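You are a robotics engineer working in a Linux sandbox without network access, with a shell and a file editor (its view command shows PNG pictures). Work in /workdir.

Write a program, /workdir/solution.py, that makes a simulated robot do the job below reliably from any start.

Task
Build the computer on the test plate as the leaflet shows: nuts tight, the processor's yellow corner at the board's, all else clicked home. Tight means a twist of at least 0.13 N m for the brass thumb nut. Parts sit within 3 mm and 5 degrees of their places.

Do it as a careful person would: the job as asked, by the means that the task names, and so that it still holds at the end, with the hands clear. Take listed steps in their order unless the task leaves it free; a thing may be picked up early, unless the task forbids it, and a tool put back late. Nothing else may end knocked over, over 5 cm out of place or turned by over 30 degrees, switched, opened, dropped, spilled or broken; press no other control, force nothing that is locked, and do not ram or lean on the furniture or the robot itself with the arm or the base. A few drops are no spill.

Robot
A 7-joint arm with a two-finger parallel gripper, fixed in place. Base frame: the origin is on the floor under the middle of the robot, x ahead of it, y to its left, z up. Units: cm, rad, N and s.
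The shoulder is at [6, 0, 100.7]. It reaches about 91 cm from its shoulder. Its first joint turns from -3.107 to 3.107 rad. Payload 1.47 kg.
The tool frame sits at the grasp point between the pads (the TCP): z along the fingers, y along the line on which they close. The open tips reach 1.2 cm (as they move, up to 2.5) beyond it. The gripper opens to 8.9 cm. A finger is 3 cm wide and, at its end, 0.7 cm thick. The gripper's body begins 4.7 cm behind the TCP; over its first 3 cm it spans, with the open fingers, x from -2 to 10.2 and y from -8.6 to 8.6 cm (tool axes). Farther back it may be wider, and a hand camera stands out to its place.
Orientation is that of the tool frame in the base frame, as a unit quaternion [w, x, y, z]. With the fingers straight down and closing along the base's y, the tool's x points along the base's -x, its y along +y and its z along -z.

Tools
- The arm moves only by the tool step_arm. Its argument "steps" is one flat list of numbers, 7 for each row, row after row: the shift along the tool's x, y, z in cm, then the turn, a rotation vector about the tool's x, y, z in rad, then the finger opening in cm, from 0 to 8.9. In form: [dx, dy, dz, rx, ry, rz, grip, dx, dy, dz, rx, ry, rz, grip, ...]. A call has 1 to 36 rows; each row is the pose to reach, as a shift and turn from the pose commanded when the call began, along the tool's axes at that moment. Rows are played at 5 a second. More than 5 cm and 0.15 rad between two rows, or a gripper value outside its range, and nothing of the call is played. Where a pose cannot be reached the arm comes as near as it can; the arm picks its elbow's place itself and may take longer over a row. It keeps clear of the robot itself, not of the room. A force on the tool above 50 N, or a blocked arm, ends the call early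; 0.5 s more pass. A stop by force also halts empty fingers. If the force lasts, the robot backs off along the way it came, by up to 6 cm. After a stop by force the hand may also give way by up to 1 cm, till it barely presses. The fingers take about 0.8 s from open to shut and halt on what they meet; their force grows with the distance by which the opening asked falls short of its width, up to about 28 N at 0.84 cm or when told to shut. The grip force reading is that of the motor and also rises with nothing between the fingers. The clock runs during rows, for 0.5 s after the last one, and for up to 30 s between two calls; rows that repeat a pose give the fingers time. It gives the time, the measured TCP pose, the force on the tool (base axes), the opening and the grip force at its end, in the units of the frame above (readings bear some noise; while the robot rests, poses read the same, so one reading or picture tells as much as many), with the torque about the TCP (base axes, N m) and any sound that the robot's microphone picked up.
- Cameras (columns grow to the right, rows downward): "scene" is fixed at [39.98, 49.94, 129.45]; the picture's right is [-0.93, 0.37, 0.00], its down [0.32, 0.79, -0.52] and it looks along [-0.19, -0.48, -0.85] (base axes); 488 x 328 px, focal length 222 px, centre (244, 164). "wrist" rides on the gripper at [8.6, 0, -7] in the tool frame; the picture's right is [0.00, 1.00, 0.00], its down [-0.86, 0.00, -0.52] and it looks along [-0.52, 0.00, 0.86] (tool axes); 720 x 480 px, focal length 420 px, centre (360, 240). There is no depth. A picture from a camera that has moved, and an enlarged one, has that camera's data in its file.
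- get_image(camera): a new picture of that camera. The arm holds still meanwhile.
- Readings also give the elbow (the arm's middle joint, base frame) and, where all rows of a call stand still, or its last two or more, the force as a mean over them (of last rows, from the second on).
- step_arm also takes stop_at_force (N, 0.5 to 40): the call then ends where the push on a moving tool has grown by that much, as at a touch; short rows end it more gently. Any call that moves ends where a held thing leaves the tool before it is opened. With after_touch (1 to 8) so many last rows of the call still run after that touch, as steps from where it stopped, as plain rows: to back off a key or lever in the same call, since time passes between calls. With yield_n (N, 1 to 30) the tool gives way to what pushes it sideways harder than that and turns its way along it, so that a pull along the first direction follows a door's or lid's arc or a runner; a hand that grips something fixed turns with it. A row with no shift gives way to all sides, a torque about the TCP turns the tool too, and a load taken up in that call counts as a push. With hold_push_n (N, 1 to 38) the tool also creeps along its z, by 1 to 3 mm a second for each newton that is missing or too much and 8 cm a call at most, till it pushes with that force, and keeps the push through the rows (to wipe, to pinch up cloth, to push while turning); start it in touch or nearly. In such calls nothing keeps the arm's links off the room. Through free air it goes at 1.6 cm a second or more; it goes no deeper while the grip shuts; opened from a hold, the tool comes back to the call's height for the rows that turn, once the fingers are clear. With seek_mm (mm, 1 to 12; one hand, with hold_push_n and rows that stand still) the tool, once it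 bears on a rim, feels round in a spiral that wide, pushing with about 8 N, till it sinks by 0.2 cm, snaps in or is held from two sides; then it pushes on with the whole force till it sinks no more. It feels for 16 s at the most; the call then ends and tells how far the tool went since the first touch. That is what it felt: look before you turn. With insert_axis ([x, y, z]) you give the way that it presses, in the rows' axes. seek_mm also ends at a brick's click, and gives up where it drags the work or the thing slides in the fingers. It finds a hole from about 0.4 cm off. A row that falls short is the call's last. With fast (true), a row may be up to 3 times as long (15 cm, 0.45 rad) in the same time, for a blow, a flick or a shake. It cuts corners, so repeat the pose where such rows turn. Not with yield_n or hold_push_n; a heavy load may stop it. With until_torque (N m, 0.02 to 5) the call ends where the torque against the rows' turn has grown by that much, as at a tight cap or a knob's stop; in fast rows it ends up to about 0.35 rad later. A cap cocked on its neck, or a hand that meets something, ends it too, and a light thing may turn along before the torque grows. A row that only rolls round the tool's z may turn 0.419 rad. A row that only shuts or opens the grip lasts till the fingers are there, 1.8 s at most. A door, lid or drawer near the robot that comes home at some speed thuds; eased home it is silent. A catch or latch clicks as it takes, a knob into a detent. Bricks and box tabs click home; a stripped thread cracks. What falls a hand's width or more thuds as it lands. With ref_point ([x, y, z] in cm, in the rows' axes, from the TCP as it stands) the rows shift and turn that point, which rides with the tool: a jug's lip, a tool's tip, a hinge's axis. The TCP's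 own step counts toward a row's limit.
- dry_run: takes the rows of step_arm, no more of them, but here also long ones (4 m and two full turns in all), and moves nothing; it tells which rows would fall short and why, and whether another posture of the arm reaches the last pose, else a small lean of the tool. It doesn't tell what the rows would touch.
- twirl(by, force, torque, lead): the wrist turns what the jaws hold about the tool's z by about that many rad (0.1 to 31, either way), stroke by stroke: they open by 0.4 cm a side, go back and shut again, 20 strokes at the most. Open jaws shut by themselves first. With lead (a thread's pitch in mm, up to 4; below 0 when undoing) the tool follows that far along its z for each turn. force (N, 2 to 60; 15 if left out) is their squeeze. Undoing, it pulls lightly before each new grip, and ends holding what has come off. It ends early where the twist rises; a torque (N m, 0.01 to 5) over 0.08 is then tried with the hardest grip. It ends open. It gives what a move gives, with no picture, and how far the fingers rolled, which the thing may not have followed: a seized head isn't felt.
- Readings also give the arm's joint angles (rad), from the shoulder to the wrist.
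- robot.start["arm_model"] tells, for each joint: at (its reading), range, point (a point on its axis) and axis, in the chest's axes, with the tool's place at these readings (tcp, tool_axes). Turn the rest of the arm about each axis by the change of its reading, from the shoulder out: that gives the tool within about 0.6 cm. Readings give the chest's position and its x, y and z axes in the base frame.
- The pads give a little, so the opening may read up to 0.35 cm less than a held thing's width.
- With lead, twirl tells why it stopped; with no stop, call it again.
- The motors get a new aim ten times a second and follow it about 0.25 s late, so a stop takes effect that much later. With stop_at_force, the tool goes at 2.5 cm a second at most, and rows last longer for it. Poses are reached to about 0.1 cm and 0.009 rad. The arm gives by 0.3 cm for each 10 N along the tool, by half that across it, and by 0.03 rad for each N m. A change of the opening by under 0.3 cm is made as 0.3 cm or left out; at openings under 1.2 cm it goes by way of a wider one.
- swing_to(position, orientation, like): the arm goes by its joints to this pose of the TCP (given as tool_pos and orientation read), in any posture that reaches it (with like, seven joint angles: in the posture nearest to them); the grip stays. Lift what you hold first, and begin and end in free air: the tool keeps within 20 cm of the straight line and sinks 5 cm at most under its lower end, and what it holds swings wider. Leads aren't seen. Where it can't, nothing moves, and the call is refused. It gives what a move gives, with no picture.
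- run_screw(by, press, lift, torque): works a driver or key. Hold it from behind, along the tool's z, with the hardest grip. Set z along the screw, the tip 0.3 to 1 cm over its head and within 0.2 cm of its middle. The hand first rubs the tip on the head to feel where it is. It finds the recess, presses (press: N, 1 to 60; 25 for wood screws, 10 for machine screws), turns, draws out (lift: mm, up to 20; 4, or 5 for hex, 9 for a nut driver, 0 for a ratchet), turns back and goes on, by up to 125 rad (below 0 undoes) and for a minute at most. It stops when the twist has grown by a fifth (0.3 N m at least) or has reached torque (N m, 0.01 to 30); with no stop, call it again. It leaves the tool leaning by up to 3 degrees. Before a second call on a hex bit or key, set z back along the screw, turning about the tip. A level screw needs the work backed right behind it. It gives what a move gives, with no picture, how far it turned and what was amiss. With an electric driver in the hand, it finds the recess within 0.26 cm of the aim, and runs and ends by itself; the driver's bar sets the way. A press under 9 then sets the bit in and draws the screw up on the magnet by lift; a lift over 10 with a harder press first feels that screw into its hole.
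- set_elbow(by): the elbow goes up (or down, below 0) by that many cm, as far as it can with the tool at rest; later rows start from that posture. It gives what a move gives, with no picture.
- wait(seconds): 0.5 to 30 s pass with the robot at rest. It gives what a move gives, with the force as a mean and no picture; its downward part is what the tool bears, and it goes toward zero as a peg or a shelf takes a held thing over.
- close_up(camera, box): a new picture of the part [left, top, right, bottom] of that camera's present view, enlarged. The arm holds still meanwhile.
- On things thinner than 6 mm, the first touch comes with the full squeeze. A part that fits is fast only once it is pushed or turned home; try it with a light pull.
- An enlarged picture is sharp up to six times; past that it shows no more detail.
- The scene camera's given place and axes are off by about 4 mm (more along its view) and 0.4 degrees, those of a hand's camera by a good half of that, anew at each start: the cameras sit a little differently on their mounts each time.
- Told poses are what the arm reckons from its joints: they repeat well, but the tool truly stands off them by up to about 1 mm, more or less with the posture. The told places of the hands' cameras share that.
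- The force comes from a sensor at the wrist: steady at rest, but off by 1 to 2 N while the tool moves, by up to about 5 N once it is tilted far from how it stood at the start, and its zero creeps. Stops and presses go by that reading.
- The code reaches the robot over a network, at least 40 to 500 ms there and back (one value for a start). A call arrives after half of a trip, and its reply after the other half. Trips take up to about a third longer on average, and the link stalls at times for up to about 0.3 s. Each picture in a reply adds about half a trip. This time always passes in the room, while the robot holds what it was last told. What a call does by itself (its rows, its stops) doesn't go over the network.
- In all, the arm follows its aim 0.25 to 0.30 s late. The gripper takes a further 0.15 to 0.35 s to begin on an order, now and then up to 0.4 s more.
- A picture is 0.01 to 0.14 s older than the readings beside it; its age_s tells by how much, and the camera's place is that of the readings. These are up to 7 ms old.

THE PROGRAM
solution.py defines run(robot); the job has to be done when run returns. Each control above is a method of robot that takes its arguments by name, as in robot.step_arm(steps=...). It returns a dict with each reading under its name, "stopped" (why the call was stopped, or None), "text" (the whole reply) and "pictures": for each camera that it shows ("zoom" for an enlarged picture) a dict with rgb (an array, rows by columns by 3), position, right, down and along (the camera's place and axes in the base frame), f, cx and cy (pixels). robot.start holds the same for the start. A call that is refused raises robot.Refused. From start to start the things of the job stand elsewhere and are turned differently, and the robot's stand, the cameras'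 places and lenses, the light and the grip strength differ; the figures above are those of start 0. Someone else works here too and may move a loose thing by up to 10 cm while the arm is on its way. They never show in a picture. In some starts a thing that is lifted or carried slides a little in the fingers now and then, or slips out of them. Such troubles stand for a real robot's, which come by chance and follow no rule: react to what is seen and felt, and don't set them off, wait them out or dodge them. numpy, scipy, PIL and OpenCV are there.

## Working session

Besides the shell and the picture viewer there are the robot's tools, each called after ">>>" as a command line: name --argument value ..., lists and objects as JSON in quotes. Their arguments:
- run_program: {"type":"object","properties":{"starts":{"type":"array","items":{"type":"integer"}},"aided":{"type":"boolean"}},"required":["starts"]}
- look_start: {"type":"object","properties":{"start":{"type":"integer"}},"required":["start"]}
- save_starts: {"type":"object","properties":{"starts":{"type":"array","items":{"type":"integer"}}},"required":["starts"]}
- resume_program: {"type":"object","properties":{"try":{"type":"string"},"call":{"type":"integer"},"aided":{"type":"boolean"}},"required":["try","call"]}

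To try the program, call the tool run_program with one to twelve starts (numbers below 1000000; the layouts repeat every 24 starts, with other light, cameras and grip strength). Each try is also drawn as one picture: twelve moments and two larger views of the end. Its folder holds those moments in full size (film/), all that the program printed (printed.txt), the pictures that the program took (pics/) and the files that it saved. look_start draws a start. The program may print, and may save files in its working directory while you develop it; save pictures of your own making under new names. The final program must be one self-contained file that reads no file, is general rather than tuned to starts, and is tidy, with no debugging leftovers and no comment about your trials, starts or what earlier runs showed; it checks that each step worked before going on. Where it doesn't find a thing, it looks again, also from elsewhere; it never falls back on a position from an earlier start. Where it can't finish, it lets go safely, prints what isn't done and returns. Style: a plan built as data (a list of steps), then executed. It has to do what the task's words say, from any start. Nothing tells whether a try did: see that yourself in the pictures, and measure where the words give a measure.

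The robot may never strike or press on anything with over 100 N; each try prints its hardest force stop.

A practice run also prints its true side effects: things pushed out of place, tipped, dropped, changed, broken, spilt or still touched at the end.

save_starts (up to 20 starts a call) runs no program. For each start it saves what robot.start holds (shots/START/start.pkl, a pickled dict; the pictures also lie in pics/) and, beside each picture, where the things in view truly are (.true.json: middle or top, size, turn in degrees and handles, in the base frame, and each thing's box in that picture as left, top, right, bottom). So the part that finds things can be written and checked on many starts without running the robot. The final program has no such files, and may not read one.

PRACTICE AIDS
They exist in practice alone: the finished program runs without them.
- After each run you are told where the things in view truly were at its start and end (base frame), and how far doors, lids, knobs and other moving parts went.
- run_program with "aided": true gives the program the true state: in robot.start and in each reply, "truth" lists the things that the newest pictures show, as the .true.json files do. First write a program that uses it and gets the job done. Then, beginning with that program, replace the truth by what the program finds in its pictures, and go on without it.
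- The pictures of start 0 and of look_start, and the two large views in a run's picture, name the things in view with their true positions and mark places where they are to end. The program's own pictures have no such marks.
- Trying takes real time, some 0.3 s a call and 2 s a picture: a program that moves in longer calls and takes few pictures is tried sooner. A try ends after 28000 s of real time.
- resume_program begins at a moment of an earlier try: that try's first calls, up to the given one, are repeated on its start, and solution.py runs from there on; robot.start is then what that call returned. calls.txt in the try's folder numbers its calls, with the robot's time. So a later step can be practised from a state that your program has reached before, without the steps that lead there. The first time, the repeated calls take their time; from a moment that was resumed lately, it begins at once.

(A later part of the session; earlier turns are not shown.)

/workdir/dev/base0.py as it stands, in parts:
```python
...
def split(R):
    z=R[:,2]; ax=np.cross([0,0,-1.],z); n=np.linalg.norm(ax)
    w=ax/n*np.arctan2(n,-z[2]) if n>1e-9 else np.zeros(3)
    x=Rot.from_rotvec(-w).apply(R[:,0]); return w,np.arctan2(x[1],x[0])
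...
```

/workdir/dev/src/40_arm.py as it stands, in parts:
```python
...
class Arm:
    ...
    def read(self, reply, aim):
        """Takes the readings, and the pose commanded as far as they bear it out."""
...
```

>>> run_program --starts '[3001,3008,3018,3021,3009,3023]' --aided true

```text
start 3001: the program ran to its end; ended at 1046 s after 523 calls; force stops 0; side effects: none; picture: runs/064_start3001/film.png
truly, at the start (base frame, cm): test plate middle [68.6, 28.5, 75.5], turned -173.0 degrees; motherboard middle [65.1, 54.8, 78.1], turned -102.0 degrees; processor middle [66.5, -4.0, 76.0], turned -90.0 degrees; brass thumb nut middle [49.7, 36.7, 75.0], turned 106.0 degrees; brass thumb nut middle [52.1, 26.0, 75.0], turned -48.0 degrees; brass thumb nut middle [50.8, 21.2, 75.0], turned -175.0 degrees; brass thumb nut middle [52.1, 16.1, 75.0], turned 38.0 degrees; heat sink middle [56.5, 6.7, 75.5], turned 38.0 degrees; processor fan middle [56.4, -11.1, 74.7], turned -60.0 degrees; red memory module middle [65.7, 7.0, 76.4], turned -90.0 degrees; red memory module middle [69.7, 7.0, 76.4], turned -90.0 degrees; yellow power module middle [72.3, -10.0, 74.9], turned -63.0 degrees; purple licence dongle middle [78.2, -3.9, 76.9], turned -90.0 degrees; blue graphics card middle [77.7, 7.1, 77.7], turned -180.0 degrees; parts holder middle [72.0, 3.9, 75.3], turned -90.0 degrees
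truly, at the end (base frame, cm): test plate middle [68.5, 28.6, 75.5], turned -172.0 degrees; motherboard middle [68.4, 28.7, 77.6], turned -172.0 degrees; processor middle [66.5, -4.0, 76.0], turned -90.0 degrees; brass thumb nut middle [57.9, 35.7, 77.2], turned 139.0 degrees; brass thumb nut middle [76.7, 38.3, 77.2], turned 58.0 degrees; heat sink middle [56.5, 6.7, 75.5], turned 38.0 degrees; processor fan middle [56.4, -11.1, 74.7], turned -60.0 degrees; red memory module middle [65.7, 7.0, 76.4], turned -90.0 degrees; red memory module middle [69.7, 7.0, 76.4], turned -90.0 degrees; yellow power module middle [72.3, -10.0, 74.9], turned -63.0 degrees; purple licence dongle middle [78.2, -3.9, 76.9], turned -90.0 degrees; blue graphics card middle [77.7, 7.1, 77.7], turned -180.0 degrees; leaflet middle [100.8, 29.5, 87.3], turned -94.0 degrees; board rest middle [65.1, 54.8, 75.2], turned -102.0 degrees; parts holder middle [72.0, 3.9, 75.3], turned -90.0 degrees
truly, parts that move: spares box right front ear turns from 90 (shut) to 0 (open) degrees: -0 at the start, -0 to -0 on the way, -0 at the end; spares box inner wall turns from 90 (shut) to 0 (open) degrees: 0 at the start, 0 to 0 on the way, 0 at the end
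end 1046.2

start 3008: the program ran to its end; ended at 1034 s after 494 calls; force stops 0; side effects: none; picture: runs/064_start3008/film.png
truly, at the start (base frame, cm): test plate middle [67.5, 25.9, 75.5], turned 2.0 degrees; motherboard middle [62.8, 52.1, 78.1], turned -96.0 degrees; processor middle [60.0, -6.0, 76.0], turned -95.0 degrees; brass thumb nut middle [42.8, 16.1, 75.0], turned -117.0 degrees; coin cell middle [66.0, -6.5, 76.0], turned -95.0 degrees; heat sink middle [48.5, -3.0, 75.5], turned -49.0 degrees; processor fan middle [52.1, -16.1, 74.7], turned 71.0 degrees; red memory module middle [60.2, 5.0, 76.4], turned -95.0 degrees; red memory module middle [64.2, 4.7, 76.4], turned -95.0 degrees; yellow power module middle [50.5, 12.9, 74.6], turned -151.0 degrees; purple licence dongle middle [71.7, -7.0, 76.9], turned -95.0 degrees; blue graphics card middle [72.2, 4.0, 77.7], turned 175.0 degrees; relay middle [47.1, -24.9, 75.1], turned -87.0 degrees; fuse pack middle [53.8, -24.7, 74.9], turned -94.0 degrees; parts holder middle [66.1, 1.3, 75.3], turned -95.0 degrees; sensor pack middle [60.5, -24.7, 75.1], turned -88.0 degrees
truly, at the end (base frame, cm): test plate middle [67.4, 25.9, 75.5], turned 2.0 degrees; motherboard middle [67.4, 25.9, 77.6], turned 2.0 degrees; processor middle [60.0, -6.0, 76.0], turned -95.0 degrees; brass thumb nut middle [76.6, 34.8, 77.2], turned -96.0 degrees; brass thumb nut middle [58.3, 17.0, 77.2], turned 22.0 degrees; brass thumb nut middle [57.6, 34.0, 77.2], turned 10.0 degrees; coin cell middle [66.0, -6.5, 76.0], turned -95.0 degrees; heat sink middle [48.5, -3.0, 75.5], turned -49.0 degrees; processor fan middle [52.1, -16.1, 74.7], turned 71.0 degrees; red memory module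 middle [60.2, 5.0, 76.4], turned -95.0 degrees; red memory module middle [64.2, 4.7, 76.4], turned -95.0 degrees; yellow power module middle [50.5, 12.9, 74.6], turned -151.0 degrees; purple licence dongle middle [71.7, -7.0, 76.9], turned -95.0 degrees; blue graphics card middle [72.2, 4.0, 77.7], turned 175.0 degrees; parts holder middle [66.1, 1.3, 75.3], turned -95.0 degrees; leaflet middle [94.5, 24.9, 87.3], turned -88.0 degrees
truly, parts that move: spares box right front ear turns from 90 (shut) to 0 (open) degrees: -0 at the start, -0 to -0 on the way, -0 at the end; spares box inner wall turns from 90 (shut) to 0 (open) degrees: 0 at the start, 0 to 0 on the way, 0 at the end
end 1033.6

start 3018: the program ran to its end; ended at 1165 s after 586 calls; force stops 0; side effects: none; picture: runs/064_start3018/film.png
truly, at the start (base frame, cm): test plate middle [67.4, 34.3, 75.5], turned -87.0 degrees; motherboard middle [66.6, 61.2, 78.1], turned -103.0 degrees; processor middle [66.6, -4.2, 76.0], turned -84.0 degrees; brass thumb nut middle [51.4, 40.5, 75.0], turned -121.0 degrees; brass thumb nut middle [47.3, 36.6, 75.0], turned -79.0 degrees; brass thumb nut middle [53.1, 31.8, 75.0], turned 175.0 degrees; brass thumb nut middle [49.2, 23.8, 75.0], turned 144.0 degrees; coin cell middle [72.6, -3.6, 76.0], turned -84.0 degrees; heat sink middle [56.1, 13.5, 75.5], turned -97.0 degrees; processor fan middle [48.7, 8.1, 74.7], turned 89.0 degrees; red memory module middle [64.8, 6.7, 76.4], turned -84.0 degrees; red memory module middle [68.8, 7.1, 76.4], turned -84.0 degrees; yellow power module middle [56.7, 4.0, 74.6], turned -107.0 degrees; purple licence dongle middle [78.2, -3.0, 76.9], turned -84.0 degrees; blue graphics card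 middle [76.7, 7.9, 77.7], turned -174.0 degrees; relay middle [52.1, -14.9, 75.1], turned -87.0 degrees
truly, at the end (base frame, cm): test plate middle [67.4, 34.3, 75.5], turned -87.0 degrees; motherboard middle [67.5, 34.3, 77.6], turned -87.0 degrees; processor middle [66.6, -4.2, 76.0], turned -84.0 degrees; brass thumb nut middle [58.4, 43.3, 77.2], turned -10.0 degrees; brass thumb nut middle [59.4, 24.4, 77.2], turned 33.0 degrees; brass thumb nut middle [76.4, 25.3, 77.2], turned 177.0 degrees; coin cell middle [72.6, -3.6, 76.0], turned -84.0 degrees; heat sink middle [56.1, 13.5, 75.5], turned -97.0 degrees; processor fan middle [48.7, 8.1, 74.7], turned 89.0 degrees; red memory module middle [64.8, 6.7, 76.4], turned -84.0 degrees; red memory module middle [68.8, 7.1, 76.4], turned -84.0 degrees; yellow power module middle [56.7, 4.0, 74.6], turned -107.0 degrees; purple licence dongle middle [78.2, -3.0, 76.9], turned -84.0 degrees; blue graphics card middle [76.7, 7.9, 77.7], turned -174.0 degrees; board rest middle [66.6, 61.2, 75.2], turned -103.0 degrees; leaflet middle [98.7, 36.3, 87.3], turned -92.0 degrees
truly, parts that move: spares box right front ear turns from 90 (shut) to 0 (open) degrees: -0 at the start, -0 to -0 on the way, -0 at the end
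Mishap with the motherboard: the arm was stopped on its way: stopped in row 5: the held thing left the tool; the commanded pose is now the measured one.
Searching for the motherboard.
end 1164.5

start 3021: the program ran to its end; ended at 1467 s after 730 calls; force stops 0; side effects: none; picture: runs/064_start3021/film.png
truly, at the start (base frame, cm): test plate middle [68.5, 34.1, 75.5], turned -89.0 degrees; motherboard middle [63.3, 61.3, 78.1], turned -70.0 degrees; processor middle [62.0, 1.3, 76.0], turned -91.0 degrees; brass thumb nut middle [54.0, 41.0, 75.0], turned 75.0 degrees; brass thumb nut middle [53.8, 36.8, 75.0], turned -65.0 degrees; brass thumb nut middle [52.7, 27.9, 75.0], turned -44.0 degrees; brass thumb nut middle [48.3, 16.4, 75.0], turned 179.0 degrees; coin cell middle [68.0, 1.1, 76.0], turned -91.0 degrees; heat sink middle [52.7, 7.2, 75.5], turned 59.0 degrees; processor fan middle [54.6, -6.9, 74.7], turned 82.0 degrees; red memory module middle [61.6, 12.3, 76.4], turned -91.0 degrees; red memory module middle [65.6, 12.2, 76.4], turned -91.0 degrees; yellow power module middle [85.6, 2.4, 74.6], turned -41.0 degrees; purple licence dongle middle [73.7, 1.0, 76.9], turned -91.0 degrees; blue graphics card middle [73.6, 12.0, 77.7], turned 179.0 degrees; spares box right front ear middle [52.5, -28.6, 74.1], turned to -0.0 degrees (shut 90.0, open 0.0)
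truly, at the end (base frame, cm): test plate middle [68.5, 34.1, 75.5], turned -89.0 degrees; motherboard middle [68.5, 34.0, 77.6], turned -89.0 degrees; processor middle [62.0, 1.3, 76.0], turned -91.0 degrees; brass thumb nut middle [77.1, 24.7, 77.2], turned 17.0 degrees; brass thumb nut middle [76.8, 43.7, 77.2], turned -92.0 degrees; brass thumb nut middle [59.8, 43.4, 77.2], turned 78.0 degrees; brass thumb nut middle [60.1, 24.4, 77.2], turned -65.0 degrees; heat sink middle [52.7, 7.2, 75.5], turned 59.0 degrees; processor fan middle [54.6, -6.9, 74.7], turned 82.0 degrees; red memory module middle [61.6, 12.3, 76.4], turned -91.0 degrees; red memory module middle [65.6, 12.2, 76.4], turned -91.0 degrees; yellow power module middle [85.6, 2.4, 74.6], turned -41.0 degrees; purple licence dongle middle [73.7, 1.0, 76.9], turned -91.0 degrees; blue graphics card middle [73.6, 12.0, 77.7], turned 179.0 degrees; board rest middle [63.3, 61.3, 75.2], turned -70.0 degrees; leaflet middle [97.8, 42.7, 87.3], turned -82.0 degrees
truly, parts that move: spares box right front ear turns from 90 (shut) to 0 (open) degrees: -0 at the start, -0 to -0 on the way, -0 at the end
Mishap with the first nut: the first nut is no longer where it was.
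Searching for the first nut.
end 1467.1

start 3009: the program ran to its end; ended at 918 s after 483 calls; force stops 0; side effects: none; picture: runs/064_start3009/film.png
truly, at the start (base frame, cm): test plate middle [63.5, 32.6, 75.5], turned -82.0 degrees; motherboard middle [64.8, 61.9, 78.1], turned -88.0 degrees; processor middle [58.0, -3.3, 76.0], turned -89.0 degrees; brass thumb nut middle [48.6, 54.5, 75.0], turned -87.0 degrees; brass thumb nut middle [45.0, 39.2, 75.0], turned 46.0 degrees; brass thumb nut middle [43.4, 35.0, 75.0], turned -167.0 degrees; brass thumb nut middle [45.1, 25.2, 75.0], turned -102.0 degrees; coin cell middle [64.0, -3.2, 76.0], turned -89.0 degrees; heat sink middle [47.5, 11.4, 75.5], turned 82.0 degrees; processor fan middle [45.8, -3.9, 74.7], turned 121.0 degrees; red memory module middle [57.1, 7.7, 76.4], turned -89.0 degrees; red memory module middle [61.1, 7.7, 76.4], turned -89.0 degrees; yellow power module middle [82.9, 5.8, 74.6], turned -18.0 degrees; purple licence dongle middle [69.7, -3.1, 76.9], turned -89.0 degrees; blue graphics card middle [69.1, 7.9, 77.7], turned -179.0 degrees; relay middle [47.1, -14.9, 75.1], turned -87.0 degrees
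truly, at the end (base frame, cm): test plate middle [63.4, 32.6, 75.5], turned -82.0 degrees; motherboard middle [63.5, 32.6, 77.6], turned -82.0 degrees; brass thumb nut middle [53.6, 40.7, 77.2], turned 158.0 degrees; brass thumb nut middle [70.4, 43.2, 77.2], turned -160.0 degrees; brass thumb nut middle [56.4, 21.9, 77.2], turned 1.0 degrees; heat sink middle [47.5, 11.4, 75.5], turned 82.0 degrees; processor fan middle [45.8, -3.9, 74.7], turned 121.0 degrees; red memory module middle [57.1, 7.7, 76.4], turned -89.0 degrees; red memory module middle [61.1, 7.7, 76.4], turned -89.0 degrees; yellow power module middle [82.9, 5.8, 74.6], turned -18.0 degrees; blue graphics card middle [69.1, 7.9, 77.7], turned -179.0 degrees; board rest middle [64.8, 61.9, 75.2], turned -88.0 degrees; leaflet middle [94.0, 38.2, 87.3], turned -90.0 degrees; parts holder middle [63.3, 4.6, 75.3], turned -89.0 degrees
truly, parts that move: spares box right front ear turns from 90 (shut) to 0 (open) degrees: -0 at the start, -0 to -0 on the way, -0 at the end
Mishap with the third nut: the third nut is not between the fingers as it should be.
Searching for the third nut.
end 918.4

start 3023: the program ran to its end; ended at 1263 s after 599 calls; force stops 0; side effects: none; picture: runs/064_start3023/film.png
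truly, at the start (base frame, cm): test plate middle [53.7, 42.5, 75.5], turned 99.0 degrees; motherboard middle [56.0, 67.7, 78.1], turned -90.0 degrees; processor middle [50.2, 6.9, 76.0], turned -89.0 degrees; brass thumb nut middle [35.3, 60.5, 75.0], turned 4.0 degrees; brass thumb nut middle [38.6, 46.4, 75.0], turned -102.0 degrees; brass thumb nut middle [37.3, 27.8, 75.0], turned 148.0 degrees; heat sink middle [39.3, 17.3, 75.5], turned 45.0 degrees; processor fan middle [74.5, 4.0, 74.7], turned 115.0 degrees; red memory module middle [49.3, 17.9, 76.4], turned -89.0 degrees; red memory module middle [53.3, 18.0, 76.4], turned -89.0 degrees; yellow power module middle [57.3, 12.7, 75.4], turned -111.0 degrees; purple licence dongle middle [61.9, 7.1, 76.9], turned -89.0 degrees; blue graphics card middle [61.3, 18.1, 77.7], turned -179.0 degrees
truly, at the end (base frame, cm): test plate middle [53.6, 42.5, 75.5], turned 99.0 degrees; motherboard middle [53.6, 42.6, 77.6], turned 99.0 degrees; processor middle [50.2, 6.9, 76.0], turned -89.0 degrees; brass thumb nut middle [63.5, 34.4, 77.2], turned -97.0 degrees; heat sink middle [39.3, 17.3, 75.5], turned 45.0 degrees; processor fan middle [74.5, 4.0, 74.7], turned 115.0 degrees; red memory module middle [49.3, 17.9, 76.4], turned -89.0 degrees; red memory module middle [53.3, 18.0, 76.4], turned -89.0 degrees; yellow power module middle [57.3, 12.7, 75.4], turned -111.0 degrees; purple licence dongle middle [61.9, 7.1, 76.9], turned -89.0 degrees; blue graphics card middle [61.3, 18.1, 77.7], turned -179.0 degrees; leaflet middle [82.6, 46.3, 87.3], turned -103.0 degrees; parts holder middle [55.6, 14.8, 75.3], turned -89.0 degrees; board rest middle [56.0, 67.7, 75.2], turned -89.0 degrees; encoder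 middle [63.9, -4.7, 75.2], turned -85.0 degrees; bulb pack middle [57.2, -4.7, 75.0], turned -92.0 degrees
truly, parts that move: spares box inner wall turns from 90 (shut) to 0 (open) degrees: 0 at the start, 0 to 0 on the way, 0 at the end; spares box right side turns from 90 (shut) to 0 (open) degrees: 0 at the start, 0 to 0 on the way, 0 at the end; spares box right front ear turns from 90 (shut) to 0 (open) degrees: -0 at the start, -0 to -0 on the way, -0 at the end; spares box front wall turns from 90 (shut) to 0 (open) degrees: -0 at the start, -0 to -0 on the way, -0 at the end; spares box wall top turns from 90 (shut) to 0 (open) degrees: -0 at the start, -0 to -0 on the way, -0 at the end
end 1262.8
```

```bash
cd /workdir/dev; cat > firm.py <<'EOF'
import glob,re,sys
for f in sorted(glob.glob(f'/workdir/runs/{sys.argv[1]}_*/log.txt')):
    g=max(float(x) for x in re.findall(r'g=[\d.]+/([\d.]+)',open(f[:-7]+'mycalls.txt').read())); cur=[]; print(f[-12:-8],'grip',g)
    for l in open(f):
        w=l.split()
        if '] firm' in l: cur.append('%.2f'%float(w[4]))
        elif '] stroke' in l:
            tot=w[4]
            if w[5]!='0' or (cur and cur[-1][0]!='<'): cur.append(f'<{float(tot):.1f}:{w[5]}>')
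        elif '] move' in l: lean=l
        elif 'SEATED' in l and 'nut' in l: print('   ',' '.join(cur)); cur=[]
        elif 'TROUBLE' in l or 'crack' in l or 'Error' in l: print('   ',l[:150].strip())
EOF
python3 firm.py 064; grep -h "END" /workdir/runs/064_*/log.txt
```

```text
3001 grip 28.8
    <38.4:1> 0.12 -0.01 0.09 0.12 0.17 0.23 <38.7:2>
    <38.0:1> 0.10 0.15 0.17 <38.1:2>
    <43.5:1> 0.19 0.17 <43.6:2>
    <38.4:1> 0.21 0.18 <38.5:2>
3008 grip 28.7
    <37.9:1> 0.13 0.11 0.09 0.05 0.12 0.19 0.15 0.17 <38.3:2>
    <38.2:1> 0.08 0.15 0.23 0.17 <38.4:2>
    <37.8:1> 0.07 0.10 0.08 0.17 0.14 0.20 <38.2:2>
    <38.3:1> 0.09 0.14 0.16 0.18 <38.5:2>
3009 grip 28.7
    <38.4:1> 0.13 0.18 0.16 <38.5:2>
    <38.6:1> 0.16 0.16 <38.7:2>
    [321 620] TROUBLE third nut the third nut is not between the fingers as it should be
    <38.3:1> 0.12 0.17 0.20 <38.5:2>
    <38.4:1> 0.11 0.09 0.10 0.11 0.18 0.25 <38.8:2>
3018 grip 28.7
    [69 151] TROUBLE motherboard the arm was stopped on its way: stopped in row 5: the held thing left the tool; the commanded pose is now the measured on
    <38.0:1> 0.11 0.09 0.06 0.08 0.10 0.17 0.19 <38.4:2>
    <38.2:1> 0.21 0.24 <38.3:2>
    <38.2:1> 0.09 0.14 0.18 0.18 <38.5:2>
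    <38.4:1> 0.15 0.12 0.13 0.12 0.06 0.07 0.08 0.12 0.18 <38.9:2>
3021 grip 28.8
    [98 214] TROUBLE first nut the first nut is no longer where it was
    <38.1:1> 0.14 0.13 0.10 0.12 0.07 0.09 0.13 0.12 0.21 0.17 <38.7:2>
    <38.3:1> 0.13 0.20 0.19 <38.5:2>
    <38.0:1> 0.11 0.17 0.18 <38.2:2>
    <38.4:1> 0.19 0.17 <38.5:2>
3023 grip 29.0
    <38.3:1> 0.13 0.18 0.21 <38.5:2>
    <38.1:1> 0.15 0.16 0.09 0.05 0.06 0.15 0.18 <38.5:2>
    <37.8:1> 0.11 0.11 0.16 0.18 <38.0:2>
    <38.2:1> 0.10 0.06 0.10 0.18 0.15 <38.4:2>
[522 1046] END cpu 123.858 pics 42 MB 355
[493 1034] END cpu 121.436 pics 41 MB 344
[482 918] END cpu 152.147 pics 51 MB 344
[585 1164] END cpu 134.614 pics 51 MB 349
[729 1467] END cpu 134.798 pics 51 MB 342
[598 1263] END cpu 141.986 pics 48 MB 353
```

>>> run_program --starts '[4004,4005,4006,4007,4008,4009,4010,4011,4012,4013]' --aided false

```text
start 4004: the program ran to its end; ended at 1473 s after 760 calls; force stops 0; side effects: none; picture: runs/065_start4004/film.png
truly, at the start (base frame, cm): test plate middle [53.3, 43.2, 75.5], turned -101.0 degrees; motherboard middle [48.8, 70.2, 78.1], turned -78.0 degrees; processor middle [50.8, 9.0, 76.0], turned -101.0 degrees; brass thumb nut middle [37.5, 35.2, 75.0], turned 174.0 degrees; coin cell middle [56.7, 7.9, 76.0], turned -101.0 degrees; heat sink middle [42.3, 23.7, 75.5], turned -86.0 degrees; processor fan middle [41.5, 11.6, 74.7], turned -12.0 degrees; red memory module middle [52.2, 19.9, 76.4], turned -101.0 degrees; red memory module middle [56.1, 19.2, 76.4], turned -101.0 degrees; yellow power module middle [34.5, 21.4, 74.6], turned -154.0 degrees; purple licence dongle middle [62.3, 6.9, 76.9], turned -101.0 degrees; blue graphics card middle [63.9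, 17.8, 77.7], turned 169.0 degrees; parts holder middle [57.7, 15.7, 75.3], turned -101.0 degrees; fuse pack middle [43.8, -4.7, 74.9], turned -94.0 degrees; leaflet middle [82.7, 42.6, 87.3], turned -88.0 degrees; sensor pack middle [50.5, -4.7, 75.1], turned -88.0 degrees
truly, at the end (base frame, cm): test plate middle [53.3, 43.2, 75.5], turned -101.0 degrees; motherboard middle [53.4, 43.2, 77.6], turned -101.0 degrees; brass thumb nut middle [59.9, 32.3, 77.2], turned 67.0 degrees; brass thumb nut middle [46.7, 54.1, 77.2], turned -75.0 degrees; brass thumb nut middle [43.2, 35.4, 77.2], turned -86.0 degrees; brass thumb nut middle [63.4, 50.9, 77.2], turned 142.0 degrees; coin cell middle [51.0, 37.6, 76.8], turned -116.0 degrees; heat sink middle [55.3, 42.3, 78.5], turned -101.0 degrees; processor fan middle [55.3, 42.3, 80.4], turned 79.0 degrees; red memory module middle [46.7, 44.5, 78.0], turned -101.0 degrees; red memory module middle [49.2, 44.0, 78.0], turned -101.0 degrees; yellow power module middle [53.2, 33.9, 78.2], turned 79.0 degrees; purple licence dongle middle [57.0, 36.2, 78.7], turned -101.0 degrees; blue graphics card middle [55.9, 49.7, 79.3], turned -101.0 degrees; board rest middle [48.8, 70.2, 75.2], turned -78.0 degrees; leaflet middle [82.7, 42.6, 87.3], turned -88.0 degrees
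truly, parts that move: spares box inner wall turns from 90 (shut) to 0 (open) degrees: 0 at the start, 0 to 0 on the way, 0 at the end; spares box right side turns from 90 (shut) to 0 (open) degrees: 0 at the start, 0 to 0 on the way, 0 at the end; spares box right front ear turns from 90 (shut) to 0 (open) degrees: -0 at the start, -0 to -0 on the way, -0 at the end; spares box front wall turns from 90 (shut) to 0 (open) degrees: -0 at the start, -0 to -0 on the way, -0 at the end; spares box wall top turns from 90 (shut) to 0 (open) degrees: -0 at the start, -0 to -0 on the way, -0 at the end

start 4005: the program ran to its end; ended at 2705 s after 1536 calls; force stops 0; side effects: none; picture: runs/065_start4005/film.png
truly, at the start (base frame, cm): test plate middle [68.5, 34.1, 75.5], turned -89.0 degrees; motherboard middle [63.3, 61.3, 78.1], turned -70.0 degrees; processor middle [62.0, 1.3, 76.0], turned -91.0 degrees; brass thumb nut middle [54.0, 41.0, 75.0], turned 75.0 degrees; brass thumb nut middle [53.8, 36.8, 75.0], turned -65.0 degrees; brass thumb nut middle [52.7, 27.9, 75.0], turned -44.0 degrees; brass thumb nut middle [48.3, 16.4, 75.0], turned 179.0 degrees; coin cell middle [68.0, 1.1, 76.0], turned -91.0 degrees; heat sink middle [52.7, 7.2, 75.5], turned 59.0 degrees; processor fan middle [54.6, -6.9, 74.7], turned 82.0 degrees; red memory module middle [61.6, 12.3, 76.4], turned -91.0 degrees; red memory module middle [65.6, 12.2, 76.4], turned -91.0 degrees; yellow power module middle [85.6, 2.4, 74.6], turned -41.0 degrees; purple licence dongle middle [73.7, 1.0, 76.9], turned -91.0 degrees; blue graphics card middle [73.6, 12.0, 77.7], turned 179.0 degrees; relay middle [52.1, -14.9, 75.1], turned -87.0 degrees
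truly, at the end (base frame, cm): test plate middle [68.5, 34.0, 75.5], turned -89.0 degrees; motherboard middle [68.5, 34.0, 77.6], turned -89.0 degrees; processor middle [70.5, 33.5, 76.7], turned -89.0 degrees; brass thumb nut middle [77.1, 24.7, 77.2], turned 57.0 degrees; brass thumb nut middle [59.9, 43.4, 77.2], turned 78.0 degrees; brass thumb nut middle [60.1, 24.4, 77.2], turned -58.0 degrees; coin cell middle [67.3, 28.1, 76.8], turned 82.0 degrees; heat sink middle [52.7, 7.2, 75.5], turned 59.0 degrees; processor fan middle [54.6, -6.9, 74.7], turned 82.0 degrees; red memory module middle [61.6, 12.3, 76.4], turned -91.0 degrees; red memory module middle [65.6, 12.2, 76.4], turned -91.0 degrees; yellow power module middle [85.6, 2.4, 74.6], turned -41.0 degrees; blue graphics card middle [73.5, 12.0, 77.7], turned 179.0 degrees; parts holder middle [67.7, 9.0, 75.3], turned -91.0 degrees; board rest middle [63.3, 61.3, 75.2], turned -70.0 degrees; leaflet middle [97.8, 42.7, 87.3], turned -82.0 degrees
truly, parts that move: spares box right front ear turns from 90 (shut) to 0 (open) degrees: -0 at the start, -0 to -0 on the way, -0 at the end
Mishap with the processor: the arm was stopped on its way: the held thing left the tool; the commanded pose is now the measured one.
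Searching for the processor.
Mishap with the coin cell: the arm was stopped on its way: the held thing left the tool; the commanded pose is now the measured one.
Searching for the coin cell.
Mishap with the coin cell: the coin cell is not between the fingers as it should be.
Searching for the coin cell.
Mishap with the coin cell: the coin cell is not between the fingers as it should be.
Searching for the coin cell.
Mishap with the coin cell: the coin cell is not between the fingers as it should be.
Searching for the coin cell.
Mishap with the coin cell: the coin cell is not between the fingers as it should be.
Searching for the coin cell.
Searching for the coin cell.
Mishap with the coin cell: the coin cell is not between the fingers as it should be.
Searching for the coin cell.
Mishap with the coin cell: the coin cell is not between the fingers as it should be.
Searching for the coin cell.
Mishap with the coin cell: the coin cell is not between the fingers as it should be.
Searching for the coin cell.
Mishap with the coin cell: the coin cell did not click.
Searching for the coin cell.
Mishap with the coin cell: the coin cell is not between the fingers as it should be.
Searching for the coin cell.
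Searching for the coin cell.
Searching for the coin cell.
Searching for the coin cell.
Searching for the coin cell.
Searching for the coin cell.
Searching for the coin cell.
Searching for the coin cell.
Searching for the coin cell.
Stopped: the coin cell could not be fitted. Not done: coin cell, heat sink, fan, second memory module, first memory module, dongle, power module, graphics card

start 4006: the program ran to its end; ended at 1429 s after 789 calls; force stops 0; side effects: none; picture: runs/065_start4006/film.png
truly, at the start (base frame, cm): test plate middle [61.0, 32.9, 75.5], turned -98.0 degrees; motherboard middle [61.8, 60.9, 78.1], turned -92.0 degrees; processor middle [55.7, -1.7, 76.0], turned -92.0 degrees; brass thumb nut middle [40.1, 51.5, 75.0], turned -26.0 degrees; brass thumb nut middle [42.3, 29.4, 75.0], turned 47.0 degrees; brass thumb nut middle [37.7, 19.2, 75.0], turned 97.0 degrees; brass thumb nut middle [43.5, 22.2, 75.0], turned 143.0 degrees; coin cell middle [61.7, -1.9, 76.0], turned -92.0 degrees; heat sink middle [45.9, 7.6, 75.5], turned 173.0 degrees; processor fan middle [36.8, 10.3, 74.7], turned 0.0 degrees; red memory module middle [55.3, 9.3, 76.4], turned -92.0 degrees; red memory module middle [59.3, 9.2, 76.4], turned -92.0 degrees; yellow power module middle [41.0, -7.5, 74.6], turned 97.0 degrees; purple licence dongle middle [67.4, -2.0, 76.9], turned -92.0 degrees; blue graphics card middle [67.3, 9.0, 77.7], turned 178.0 degrees
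truly, at the end (base frame, cm): test plate middle [60.9, 32.8, 75.5], turned -99.0 degrees; motherboard middle [61.0, 32.9, 77.6], turned -99.0 degrees; brass thumb nut middle [70.8, 41.0, 77.2], turned -59.0 degrees; brass thumb nut middle [67.9, 22.2, 77.2], turned 145.0 degrees; brass thumb nut middle [51.1, 24.7, 77.2], turned -149.0 degrees; brass thumb nut middle [53.9, 43.5, 77.2], turned -93.0 degrees; coin cell middle [58.8, 27.2, 76.8], turned -83.0 degrees; heat sink middle [62.9, 32.1, 78.5], turned -99.0 degrees; processor fan middle [62.9, 32.1, 80.4], turned -9.0 degrees; red memory module middle [54.3, 33.9, 78.0], turned -99.0 degrees; red memory module middle [56.8, 33.5, 78.0], turned -98.0 degrees; yellow power module middle [61.1, 23.6, 78.2], turned 82.0 degrees; purple licence dongle middle [64.9, 26.1, 78.7], turned -99.0 degrees; blue graphics card middle [63.2, 39.4, 79.3], turned -99.0 degrees; leaflet middle [88.9, 31.9, 87.3], turned -97.0 degrees; board rest middle [61.8, 60.9, 75.2], turned -92.0 degrees
truly, parts that move: spares box right front ear turns from 90 (shut) to 0 (open) degrees: -0 at the start, -0 to -0 on the way, -0 at the end; spares box inner wall turns from 90 (shut) to 0 (open) degrees: 0 at the start, 0 to 0 on the way, 0 at the end; spares box wall top turns from 90 (shut) to 0 (open) degrees: -0 at the start, -0 to -0 on the way, -0 at the end

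start 4007: the program ran to its end; ended at 1955 s after 1102 calls; force stops 0; side effects: none; picture: runs/065_start4007/film.png
truly, at the start (base frame, cm): test plate middle [53.7, 42.5, 75.5], turned 99.0 degrees; motherboard middle [56.0, 67.7, 78.1], turned -90.0 degrees; processor middle [50.2, 6.9, 76.0], turned -89.0 degrees; brass thumb nut middle [35.3, 60.5, 75.0], turned 4.0 degrees; brass thumb nut middle [40.5, 58.8, 75.0], turned -69.0 degrees; brass thumb nut middle [38.6, 46.4, 75.0], turned -102.0 degrees; brass thumb nut middle [37.3, 27.8, 75.0], turned 148.0 degrees; coin cell middle [56.2, 7.0, 76.0], turned -89.0 degrees; heat sink middle [39.3, 17.3, 75.5], turned 45.0 degrees; processor fan middle [74.5, 4.0, 74.7], turned 115.0 degrees; red memory module middle [49.3, 17.9, 76.4], turned -89.0 degrees; red memory module middle [53.3, 18.0, 76.4], turned -89.0 degrees; yellow power module middle [57.3, 12.7, 75.4], turned -111.0 degrees; purple licence dongle middle [61.9, 7.1, 76.9], turned -89.0 degrees; blue graphics card middle [61.3, 18.1, 77.7], turned -179.0 degrees; fuse pack middle [43.8, -4.7, 74.9], turned -94.0 degrees
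truly, at the end (base frame, cm): test plate middle [53.7, 42.5, 75.5], turned 99.0 degrees; motherboard middle [53.8, 42.5, 77.6], turned 99.0 degrees; brass thumb nut middle [46.7, 31.8, 77.2], turned 135.0 degrees; brass thumb nut middle [43.9, 50.6, 77.2], turned 42.0 degrees; coin cell middle [54.2, 48.6, 76.8], turned -66.0 degrees; heat sink middle [51.7, 42.7, 78.5], turned 99.0 degrees; processor fan middle [51.7, 42.7, 80.4], turned 9.0 degrees; red memory module middle [60.5, 43.5, 78.0], turned 99.0 degrees; red memory module middle [58.0, 43.1, 78.0], turned 99.0 degrees; yellow power module middle [50.9, 51.4, 78.2], turned -81.0 degrees; purple licence dongle middle [48.1, 47.9, 78.7], turned 98.0 degrees; blue graphics card middle [53.6, 35.6, 79.3], turned 99.0 degrees; parts holder middle [55.6, 14.8, 75.3], turned -89.0 degrees; leaflet middle [82.6, 46.3, 87.3], turned -103.0 degrees; board rest middle [56.0, 67.7, 75.2], turned -89.0 degrees
truly, parts that move: spares box right side turns from 90 (shut) to 0 (open) degrees: 0 at the start, 0 to 0 on the way, 0 at the end; spares box right front ear turns from 90 (shut) to 0 (open) degrees: -0 at the start, -0 to -0 on the way, -0 at the end; spares box left front ear turns from 90 (shut) to 0 (open) degrees: -0 at the start, -0 to -0 on the way, -0 at the end
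Mishap with the processor: the arm was stopped on its way: the held thing left the tool; the commanded pose is now the measured one.
Searching for the processor.
Mishap with the heat sink: the arm was stopped on its way: stopped in row 6: the held thing left the tool; the commanded pose is now the measured one.
Searching for the heat sink.
Mishap with the fan: the fan is not between the fingers as it should be.
Searching for the fan.
Mishap with the power module: the arm was stopped on its way: stopped in row 5: the held thing left the tool; the commanded pose is now the measured one.
Searching for the power module.

start 4008: the program ran to its end; ended at 1538 s after 852 calls; force stops 0; side effects: none; picture: runs/065_start4008/film.png
truly, at the start (base frame, cm): test plate middle [64.4, 27.7, 75.5], turned -91.0 degrees; motherboard middle [62.5, 56.0, 78.1], turned -108.0 degrees; processor middle [60.8, -4.6, 76.0], turned -94.0 degrees; brass thumb nut middle [46.4, 25.4, 75.0], turned -112.0 degrees; brass thumb nut middle [48.7, 36.9, 75.0], turned 104.0 degrees; brass thumb nut middle [45.7, 15.8, 75.0], turned 26.0 degrees; brass thumb nut middle [50.3, 11.6, 75.0], turned -136.0 degrees; coin cell middle [66.8, -5.0, 76.0], turned -94.0 degrees; heat sink middle [47.2, 4.8, 75.5], turned -1.0 degrees; processor fan middle [48.3, -11.8, 74.7], turned 123.0 degrees; red memory module middle [60.8, 6.4, 76.4], turned -94.0 degrees; red memory module middle [64.8, 6.1, 76.4], turned -94.0 degrees; yellow power module middle [65.1, -10.6, 74.9], turned -94.0 degrees; purple licence dongle middle [72.5, -5.4, 76.9], turned -94.0 degrees; blue graphics card middle [72.8, 5.6, 77.7], turned 176.0 degrees
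truly, at the end (base frame, cm): test plate middle [64.4, 27.6, 75.5], turned -91.0 degrees; motherboard middle [64.4, 27.6, 77.6], turned -91.0 degrees; brass thumb nut middle [72.8, 18.0, 77.2], turned -124.0 degrees; brass thumb nut middle [55.8, 18.2, 77.2], turned -152.0 degrees; brass thumb nut middle [73.0, 37.0, 77.2], turned -7.0 degrees; brass thumb nut middle [56.0, 37.2, 77.2], turned -4.0 degrees; coin cell middle [63.0, 21.6, 76.8], turned -91.0 degrees; heat sink middle [66.4, 27.1, 78.5], turned 89.0 degrees; processor fan middle [66.4, 27.1, 80.4], turned 179.0 degrees; red memory module middle [57.6, 27.7, 78.0], turned -91.0 degrees; red memory module middle [60.1, 27.6, 78.0], turned -91.0 degrees; yellow power module middle [65.8, 18.4, 78.2], turned -91.0 degrees; purple licence dongle middle [69.1, 21.3, 78.7], turned -91.0 degrees; blue graphics card middle [65.7, 34.4, 79.3], turned -91.0 degrees; leaflet middle [91.5, 32.9, 87.3], turned -99.0 degrees; board rest middle [62.5, 56.0, 75.2], turned -108.0 degrees
truly, parts that move: spares box right front ear turns from 90 (shut) to 0 (open) degrees: -0 at the start, -0 to -0 on the way, -0 at the end; spares box inner wall turns from 90 (shut) to 0 (open) degrees: 0 at the start, 0 to 0 on the way, 0 at the end
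Mishap with the first nut: the first nut is no longer where it was.
Searching for the first nut.

start 4009: the program ran to its end; ended at 2085 s after 1129 calls; force stops 0; side effects: none; picture: runs/065_start4009/film.png
truly, at the start (base frame, cm): test plate middle [68.6, 28.5, 75.5], turned -173.0 degrees; motherboard middle [65.1, 54.8, 78.1], turned -102.0 degrees; processor middle [66.5, -4.0, 76.0], turned -90.0 degrees; brass thumb nut middle [49.7, 36.7, 75.0], turned 106.0 degrees; brass thumb nut middle [52.1, 26.0, 75.0], turned -48.0 degrees; brass thumb nut middle [50.8, 21.2, 75.0], turned -175.0 degrees; brass thumb nut middle [52.1, 16.1, 75.0], turned 38.0 degrees; coin cell middle [72.5, -3.9, 76.0], turned -90.0 degrees; heat sink middle [56.5, 6.7, 75.5], turned 38.0 degrees; processor fan middle [56.4, -11.1, 74.7], turned -60.0 degrees; red memory module middle [65.7, 7.0, 76.4], turned -90.0 degrees; red memory module middle [69.7, 7.0, 76.4], turned -90.0 degrees; yellow power module middle [72.3, -10.0, 74.9], turned -63.0 degrees; purple licence dongle middle [78.2, -3.9, 76.9], turned -90.0 degrees; blue graphics card middle [77.7, 7.1, 77.7], turned -180.0 degrees
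truly, at the end (base frame, cm): test plate middle [68.5, 28.5, 75.5], turned -172.0 degrees; motherboard middle [68.6, 28.6, 77.6], turned -172.0 degrees; brass thumb nut middle [79.0, 21.3, 77.2], turned 88.0 degrees; brass thumb nut middle [60.2, 18.8, 77.2], turned 162.0 degrees; coin cell middle [62.4, 29.1, 76.8], turned -81.0 degrees; heat sink middle [68.3, 26.5, 78.5], turned 8.0 degrees; processor fan middle [68.3, 26.5, 80.4], turned -82.0 degrees; red memory module middle [67.7, 35.3, 78.0], turned -172.0 degrees; red memory module middle [68.0, 32.8, 78.0], turned -173.0 degrees; yellow power module middle [59.7, 25.9, 78.2], turned 7.0 degrees; purple licence dongle middle [63.1, 23.0, 78.7], turned -172.0 degrees; blue graphics card middle [75.4, 28.3, 79.3], turned -172.0 degrees; parts holder middle [71.9, 3.9, 75.3], turned -90.0 degrees; leaflet middle [100.8, 29.5, 87.3], turned -94.0 degrees; board rest middle [65.1, 54.8, 75.2], turned -102.0 degrees
truly, parts that move: spares box right front ear turns from 90 (shut) to 0 (open) degrees: -0 at the start, -0 to -0 on the way, -0 at the end; spares box inner wall turns from 90 (shut) to 0 (open) degrees: 0 at the start, 0 to 0 on the way, 0 at the end
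Mishap with the power module: the power module is no longer where it was.
Searching for the power module.

start 4010: the program ran to its end; ended at 1872 s after 827 calls; force stops 0; side effects: none; picture: runs/065_start4010/film.png
truly, at the start (base frame, cm): test plate middle [59.1, 32.8, 75.5], turned 90.0 degrees; motherboard middle [55.8, 62.1, 78.1], turned -87.0 degrees; processor middle [57.3, -0.9, 76.0], turned -98.0 degrees; brass thumb nut middle [51.3, 48.3, 75.0], turned -34.0 degrees; brass thumb nut middle [36.6, 22.4, 75.0], turned -13.0 degrees; brass thumb nut middle [41.8, 37.3, 75.0], turned 62.0 degrees; brass thumb nut middle [42.2, 30.1, 75.0], turned 20.0 degrees; coin cell middle [63.3, -1.7, 76.0], turned -98.0 degrees; heat sink middle [46.2, -2.6, 75.5], turned -68.0 degrees; processor fan middle [40.9, 9.2, 74.7], turned 13.0 degrees; red memory module middle [58.1, 10.1, 76.4], turned -98.0 degrees; red memory module middle [62.1, 9.5, 76.4], turned -98.0 degrees; yellow power module middle [63.9, -7.0, 75.0], turned -98.0 degrees; purple licence dongle middle [68.9, -2.5, 76.9], turned -98.0 degrees; blue graphics card middle [69.9, 8.5, 77.7], turned 172.0 degrees; relay middle [42.1, -14.9, 75.1], turned -87.0 degrees
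truly, at the end (base frame, cm): test plate middle [59.0, 32.7, 75.5], turned 90.0 degrees; motherboard middle [59.1, 32.8, 77.6], turned 90.0 degrees; brass thumb nut middle [50.5, 23.3, 77.2], turned 72.0 degrees; brass thumb nut middle [67.6, 42.2, 77.2], turned -167.0 degrees; brass thumb nut middle [67.5, 23.2, 77.2], turned 51.0 degrees; brass thumb nut middle [50.6, 42.3, 77.2], turned 140.0 degrees; coin cell middle [60.4, 38.8, 76.8], turned -75.0 degrees; heat sink middle [57.1, 33.3, 78.5], turned 90.0 degrees; processor fan middle [57.1, 33.3, 80.4], turned 0.0 degrees; red memory module middle [65.9, 32.7, 78.0], turned 90.0 degrees; red memory module middle [63.4, 32.7, 78.0], turned 90.0 degrees; yellow power module middle [57.6, 42.0, 78.2], turned -90.0 degrees; purple licence dongle middle [54.3, 39.0, 78.7], turned 90.0 degrees; blue graphics card middle [57.8, 26.0, 79.3], turned 90.0 degrees; parts holder middle [63.7, 6.1, 75.3], turned -98.0 degrees; leaflet middle [84.0, 41.7, 87.3], turned -93.0 degrees

start 4011: the program ran to its end; ended at 1604 s after 866 calls; force stops 0; side effects: none; picture: runs/065_start4011/film.png
truly, at the start (base frame, cm): test plate middle [61.0, 36.5, 75.5], turned 173.0 degrees; motherboard middle [60.2, 65.5, 78.1], turned -77.0 degrees; processor middle [57.5, 3.5, 76.0], turned -89.0 degrees; brass thumb nut middle [43.9, 46.9, 75.0], turned 140.0 degrees; brass thumb nut middle [41.1, 39.6, 75.0], turned -16.0 degrees; brass thumb nut middle [38.8, 33.3, 75.0], turned 163.0 degrees; brass thumb nut middle [44.1, 24.3, 75.0], turned -126.0 degrees; coin cell middle [63.5, 3.6, 76.0], turned -89.0 degrees; heat sink middle [42.1, 11.8, 75.5], turned 167.0 degrees; processor fan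 middle [42.7, 3.1, 74.7], turned 125.0 degrees; red memory module middle [56.6, 14.5, 76.4], turned -89.0 degrees; red memory module middle [60.6, 14.5, 76.4], turned -89.0 degrees; yellow power module middle [37.7, 21.0, 74.6], turned 56.0 degrees; purple licence dongle middle [69.2, 3.7, 76.9], turned -89.0 degrees; blue graphics card middle [68.6, 14.7, 77.7], turned -179.0 degrees; fuse pack middle [48.8, -9.7, 74.9], turned -94.0 degrees
truly, at the end (base frame, cm): test plate middle [61.0, 36.5, 75.5], turned 173.0 degrees; motherboard middle [61.0, 36.6, 77.6], turned 173.0 degrees; brass thumb nut middle [50.6, 29.2, 77.2], turned -132.0 degrees; brass thumb nut middle [69.4, 26.9, 77.2], turned 81.0 degrees; brass thumb nut middle [52.5, 46.0, 77.2], turned -101.0 degrees; brass thumb nut middle [71.4, 43.8, 77.2], turned -173.0 degrees; coin cell middle [55.2, 38.6, 76.8], turned -52.0 degrees; heat sink middle [60.2, 34.6, 78.5], turned 174.0 degrees; processor fan middle [60.2, 34.6, 80.4], turned 84.0 degrees; red memory module middle [61.8, 43.3, 78.0], turned 173.0 degrees; red memory module middle [61.5, 40.8, 78.0], turned 173.0 degrees; yellow power module middle [51.7, 36.2, 78.3], turned -6.0 degrees; purple licence dongle middle [54.3, 32.6, 78.7], turned 173.0 degrees; blue graphics card middle [67.6, 34.6, 79.3], turned 173.0 degrees; leaflet middle [89.6, 32.1, 87.3], turned -89.0 degrees; parts holder middle [62.9, 11.4, 75.3], turned -89.0 degrees
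truly, parts that move: spares box right front ear turns from 90 (shut) to 0 (open) degrees: -0 at the start, -0 to -0 on the way, -0 at the end
Mishap with the third nut: the third nut is not between the fingers as it should be.
Searching for the third nut.

start 4012: the program ran to its end; ended at 1919 s after 924 calls; force stops 0; side effects: none; picture: runs/065_start4012/film.png
truly, at the start (base frame, cm): test plate middle [59.4, 38.7, 75.5], turned -177.0 degrees; motherboard middle [44.5, 65.0, 78.1], turned -88.0 degrees; processor middle [56.4, 3.2, 76.0], turned -95.0 degrees; brass thumb nut middle [35.0, 43.8, 75.0], turned -102.0 degrees; brass thumb nut middle [36.0, 34.1, 75.0], turned 119.0 degrees; brass thumb nut middle [43.7, 27.6, 75.0], turned 52.0 degrees; brass thumb nut middle [39.6, 25.3, 75.0], turned -55.0 degrees; coin cell middle [62.4, 2.7, 76.0], turned -95.0 degrees; heat sink middle [42.7, 13.2, 75.5], turned 178.0 degrees; processor fan middle [43.1, 5.4, 74.7], turned 8.0 degrees; red memory module middle [56.7, 14.2, 76.4], turned -95.0 degrees; red memory module middle [60.6, 13.9, 76.4], turned -95.0 degrees; yellow power module middle [42.3, 38.6, 74.6], turned 137.0 degrees; purple licence dongle middle [68.1, 2.2, 76.9], turned -95.0 degrees; blue graphics card middle [68.6, 13.2, 77.7], turned 175.0 degrees; parts holder middle [62.6, 10.5, 75.3], turned -95.0 degrees
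truly, at the end (base frame, cm): test plate middle [59.3, 38.7, 75.5], turned -177.0 degrees; motherboard middle [59.2, 38.8, 77.6], turned -177.0 degrees; brass thumb nut middle [50.3, 29.7, 77.2], turned -94.0 degrees; brass thumb nut middle [69.3, 30.8, 77.2], turned 20.0 degrees; brass thumb nut middle [49.3, 46.6, 77.2], turned 71.0 degrees; coin cell middle [53.1, 39.7, 76.8], turned -41.0 degrees; heat sink middle [58.8, 36.8, 78.5], turned -177.0 degrees; processor fan middle [58.8, 36.8, 80.4], turned 3.0 degrees; red memory module middle [58.8, 45.6, 78.0], turned -177.0 degrees; red memory module middle [58.9, 43.1, 78.0], turned -177.0 degrees; yellow power module middle [50.1, 36.8, 78.2], turned 3.0 degrees; purple licence dongle middle [53.3, 33.6, 78.7], turned -176.0 degrees; blue graphics card middle [66.0, 38.0, 79.3], turned -177.0 degrees; leaflet middle [86.0, 34.3, 87.3], turned -93.0 degrees; parts holder middle [62.5, 10.5, 75.3], turned -95.0 degrees; board rest middle [44.5, 65.0, 75.2], turned -88.0 degrees
truly, parts that move: spares box right front ear turns from 90 (shut) to 0 (open) degrees: -0 at the start, -0 to -0 on the way, -0 at the end
Mishap with the processor: the arm was stopped on its way: the held thing left the tool; the commanded pose is now the measured one.
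Searching for the processor.
Mishap with the power module: the arm was stopped on its way: stopped in row 6: the held thing left the tool; the commanded pose is now the measured one.
Searching for the power module.

start 4013: the program ran to its end; ended at 4426 s after 2788 calls; force stops 0; side effects: mb cell on the floor; picture: runs/065_start4013/film.png
truly, at the start (base frame, cm): test plate middle [59.1, 27.2, 75.5], turned -97.0 degrees; motherboard middle [54.8, 54.5, 78.1], turned -110.0 degrees; processor middle [57.8, -7.3, 76.0], turned -87.0 degrees; brass thumb nut middle [44.7, 24.1, 75.0], turned -174.0 degrees; brass thumb nut middle [39.5, 28.8, 75.0], turned 104.0 degrees; brass thumb nut middle [38.5, 21.0, 75.0], turned 74.0 degrees; brass thumb nut middle [35.9, 14.4, 75.0], turned -137.0 degrees; coin cell middle [63.8, -7.0, 76.0], turned -87.0 degrees; heat sink middle [42.0, 12.1, 75.5], turned -94.0 degrees; processor fan middle [38.0, 2.0, 74.7], turned -1.0 degrees; red memory module middle [56.5, 3.6, 76.4], turned -87.0 degrees; red memory module middle [60.5, 3.8, 76.4], turned -87.0 degrees; yellow power module middle [45.8, -1.6, 74.6], turned 156.0 degrees; purple licence dongle middle [69.5, -6.8, 76.9], turned -87.0 degrees; blue graphics card middle [68.5, 4.2, 77.7], turned -177.0 degrees; relay middle [42.1, -19.9, 75.1], turned -87.0 degrees
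truly, at the end (base frame, cm): test plate middle [59.1, 27.2, 75.5], turned -97.0 degrees; motherboard middle [59.0, 27.3, 77.6], turned -97.0 degrees; heat sink middle [42.0, 12.1, 75.5], turned -94.0 degrees; processor fan middle [38.0, 2.0, 74.7], turned -1.0 degrees; red memory module middle [56.5, 3.6, 76.4], turned -87.0 degrees; red memory module middle [60.5, 3.8, 76.4], turned -87.0 degrees; yellow power module middle [45.8, -1.6, 74.6], turned 156.0 degrees; blue graphics card middle [68.5, 4.2, 77.7], turned -177.0 degrees; sensor pack middle [55.5, -19.7, 75.1], turned -88.0 degrees; fuse pack middle [49.0, -19.4, 74.9], turned -94.0 degrees; bulb pack middle [62.5, -19.6, 75.0], turned -92.0 degrees; relay middle [42.1, -19.9, 75.1], turned -87.0 degrees; spares box inner wall middle [54.6, -28.3, 74.1], turned to 0.0 degrees (shut 90.0, open 0.0); encoder middle [69.6, -19.8, 75.2], turned -89.0 degrees; spares box wall top middle [54.6, -31.0, 74.1], turned to -0.0 degrees (shut 90.0, open 0.0); spares box front wall middle [54.6, -33.8, 74.1], turned to -0.0 degrees (shut 90.0, open 0.0)
truly, parts that move: spares box right front ear turns from 90 (shut) to 0 (open) degrees: -0 at the start, -0 to -0 on the way, -0 at the end; spares box inner wall turns from 90 (shut) to 0 (open) degrees: 0 at the start, 0 to 0 on the way, 0 at the end; spares box wall top turns from 90 (shut) to 0 (open) degrees: -0 at the start, -0 to -0 on the way, -0 at the end; spares box left front ear turns from 90 (shut) to 0 (open) degrees: -0 at the start, -0 to -0 on the way, -0 at the end; spares box front wall turns from 90 (shut) to 0 (open) degrees: -0 at the start, -0 to -0 on the way, -0 at the end; spares box right side turns from 90 (shut) to 0 (open) degrees: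 0 at the start, 0 to 0 on the way, 0 at the end; spares box left side turns from 90 (shut) to 0 (open) degrees: 0 at the start, 0 to 0 on the way, 0 at the end
Mishap with the coin cell: the arm was stopped on its way: stopped in row 6: the held thing left the tool; the commanded pose is now the measured one.
Searching for the coin cell.
Mishap with the coin cell: the coin cell is no longer where it was.
Searching for the coin cell.
Mishap with the coin cell: the coin cell is no longer where it was.
Searching for the coin cell.
Mishap with the coin cell: the coin cell is no longer where it was.
Searching for the coin cell.
Mishap with the coin cell: the coin cell is no longer where it was.
Searching for the coin cell.
Searching for the coin cell.
Mishap with the coin cell: the arm did not get to where it was sent.
Searching for the coin cell.
Mishap with the coin cell: the coin cell is no longer where it was.
Searching for the coin cell.
Mishap with the coin cell: the fingers met something on their way round the coin cell.
Searching for the coin cell.
Mishap with the coin cell: the coin cell is no longer where it was.
Searching for the coin cell.
Searching for the coin cell.
Mishap with the coin cell: the coin cell is no longer where it was.
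Searching for the coin cell.
Mishap with the coin cell: the coin cell is no longer where it was.
Searching for the coin cell.
Mishap with the coin cell: the coin cell is no longer where it was.
Searching for the coin cell.
Mishap with the coin cell: the coin cell is no longer where it was.
Searching for the coin cell.
Searching for the coin cell.
Mishap with the coin cell: the coin cell is no longer where it was.
Searching for the coin cell.
Mishap with the coin cell: the coin cell is no longer where it was.
Searching for the coin cell.
Mishap with the coin cell: the coin cell is no longer where it was.
Searching for the coin cell.
Mishap with the coin cell: the coin cell is no longer where it was.
Stopped: the coin cell could not be fitted. Not done: coin cell, heat sink, fan, second memory module, first memory module, dongle, power module, graphics card
```

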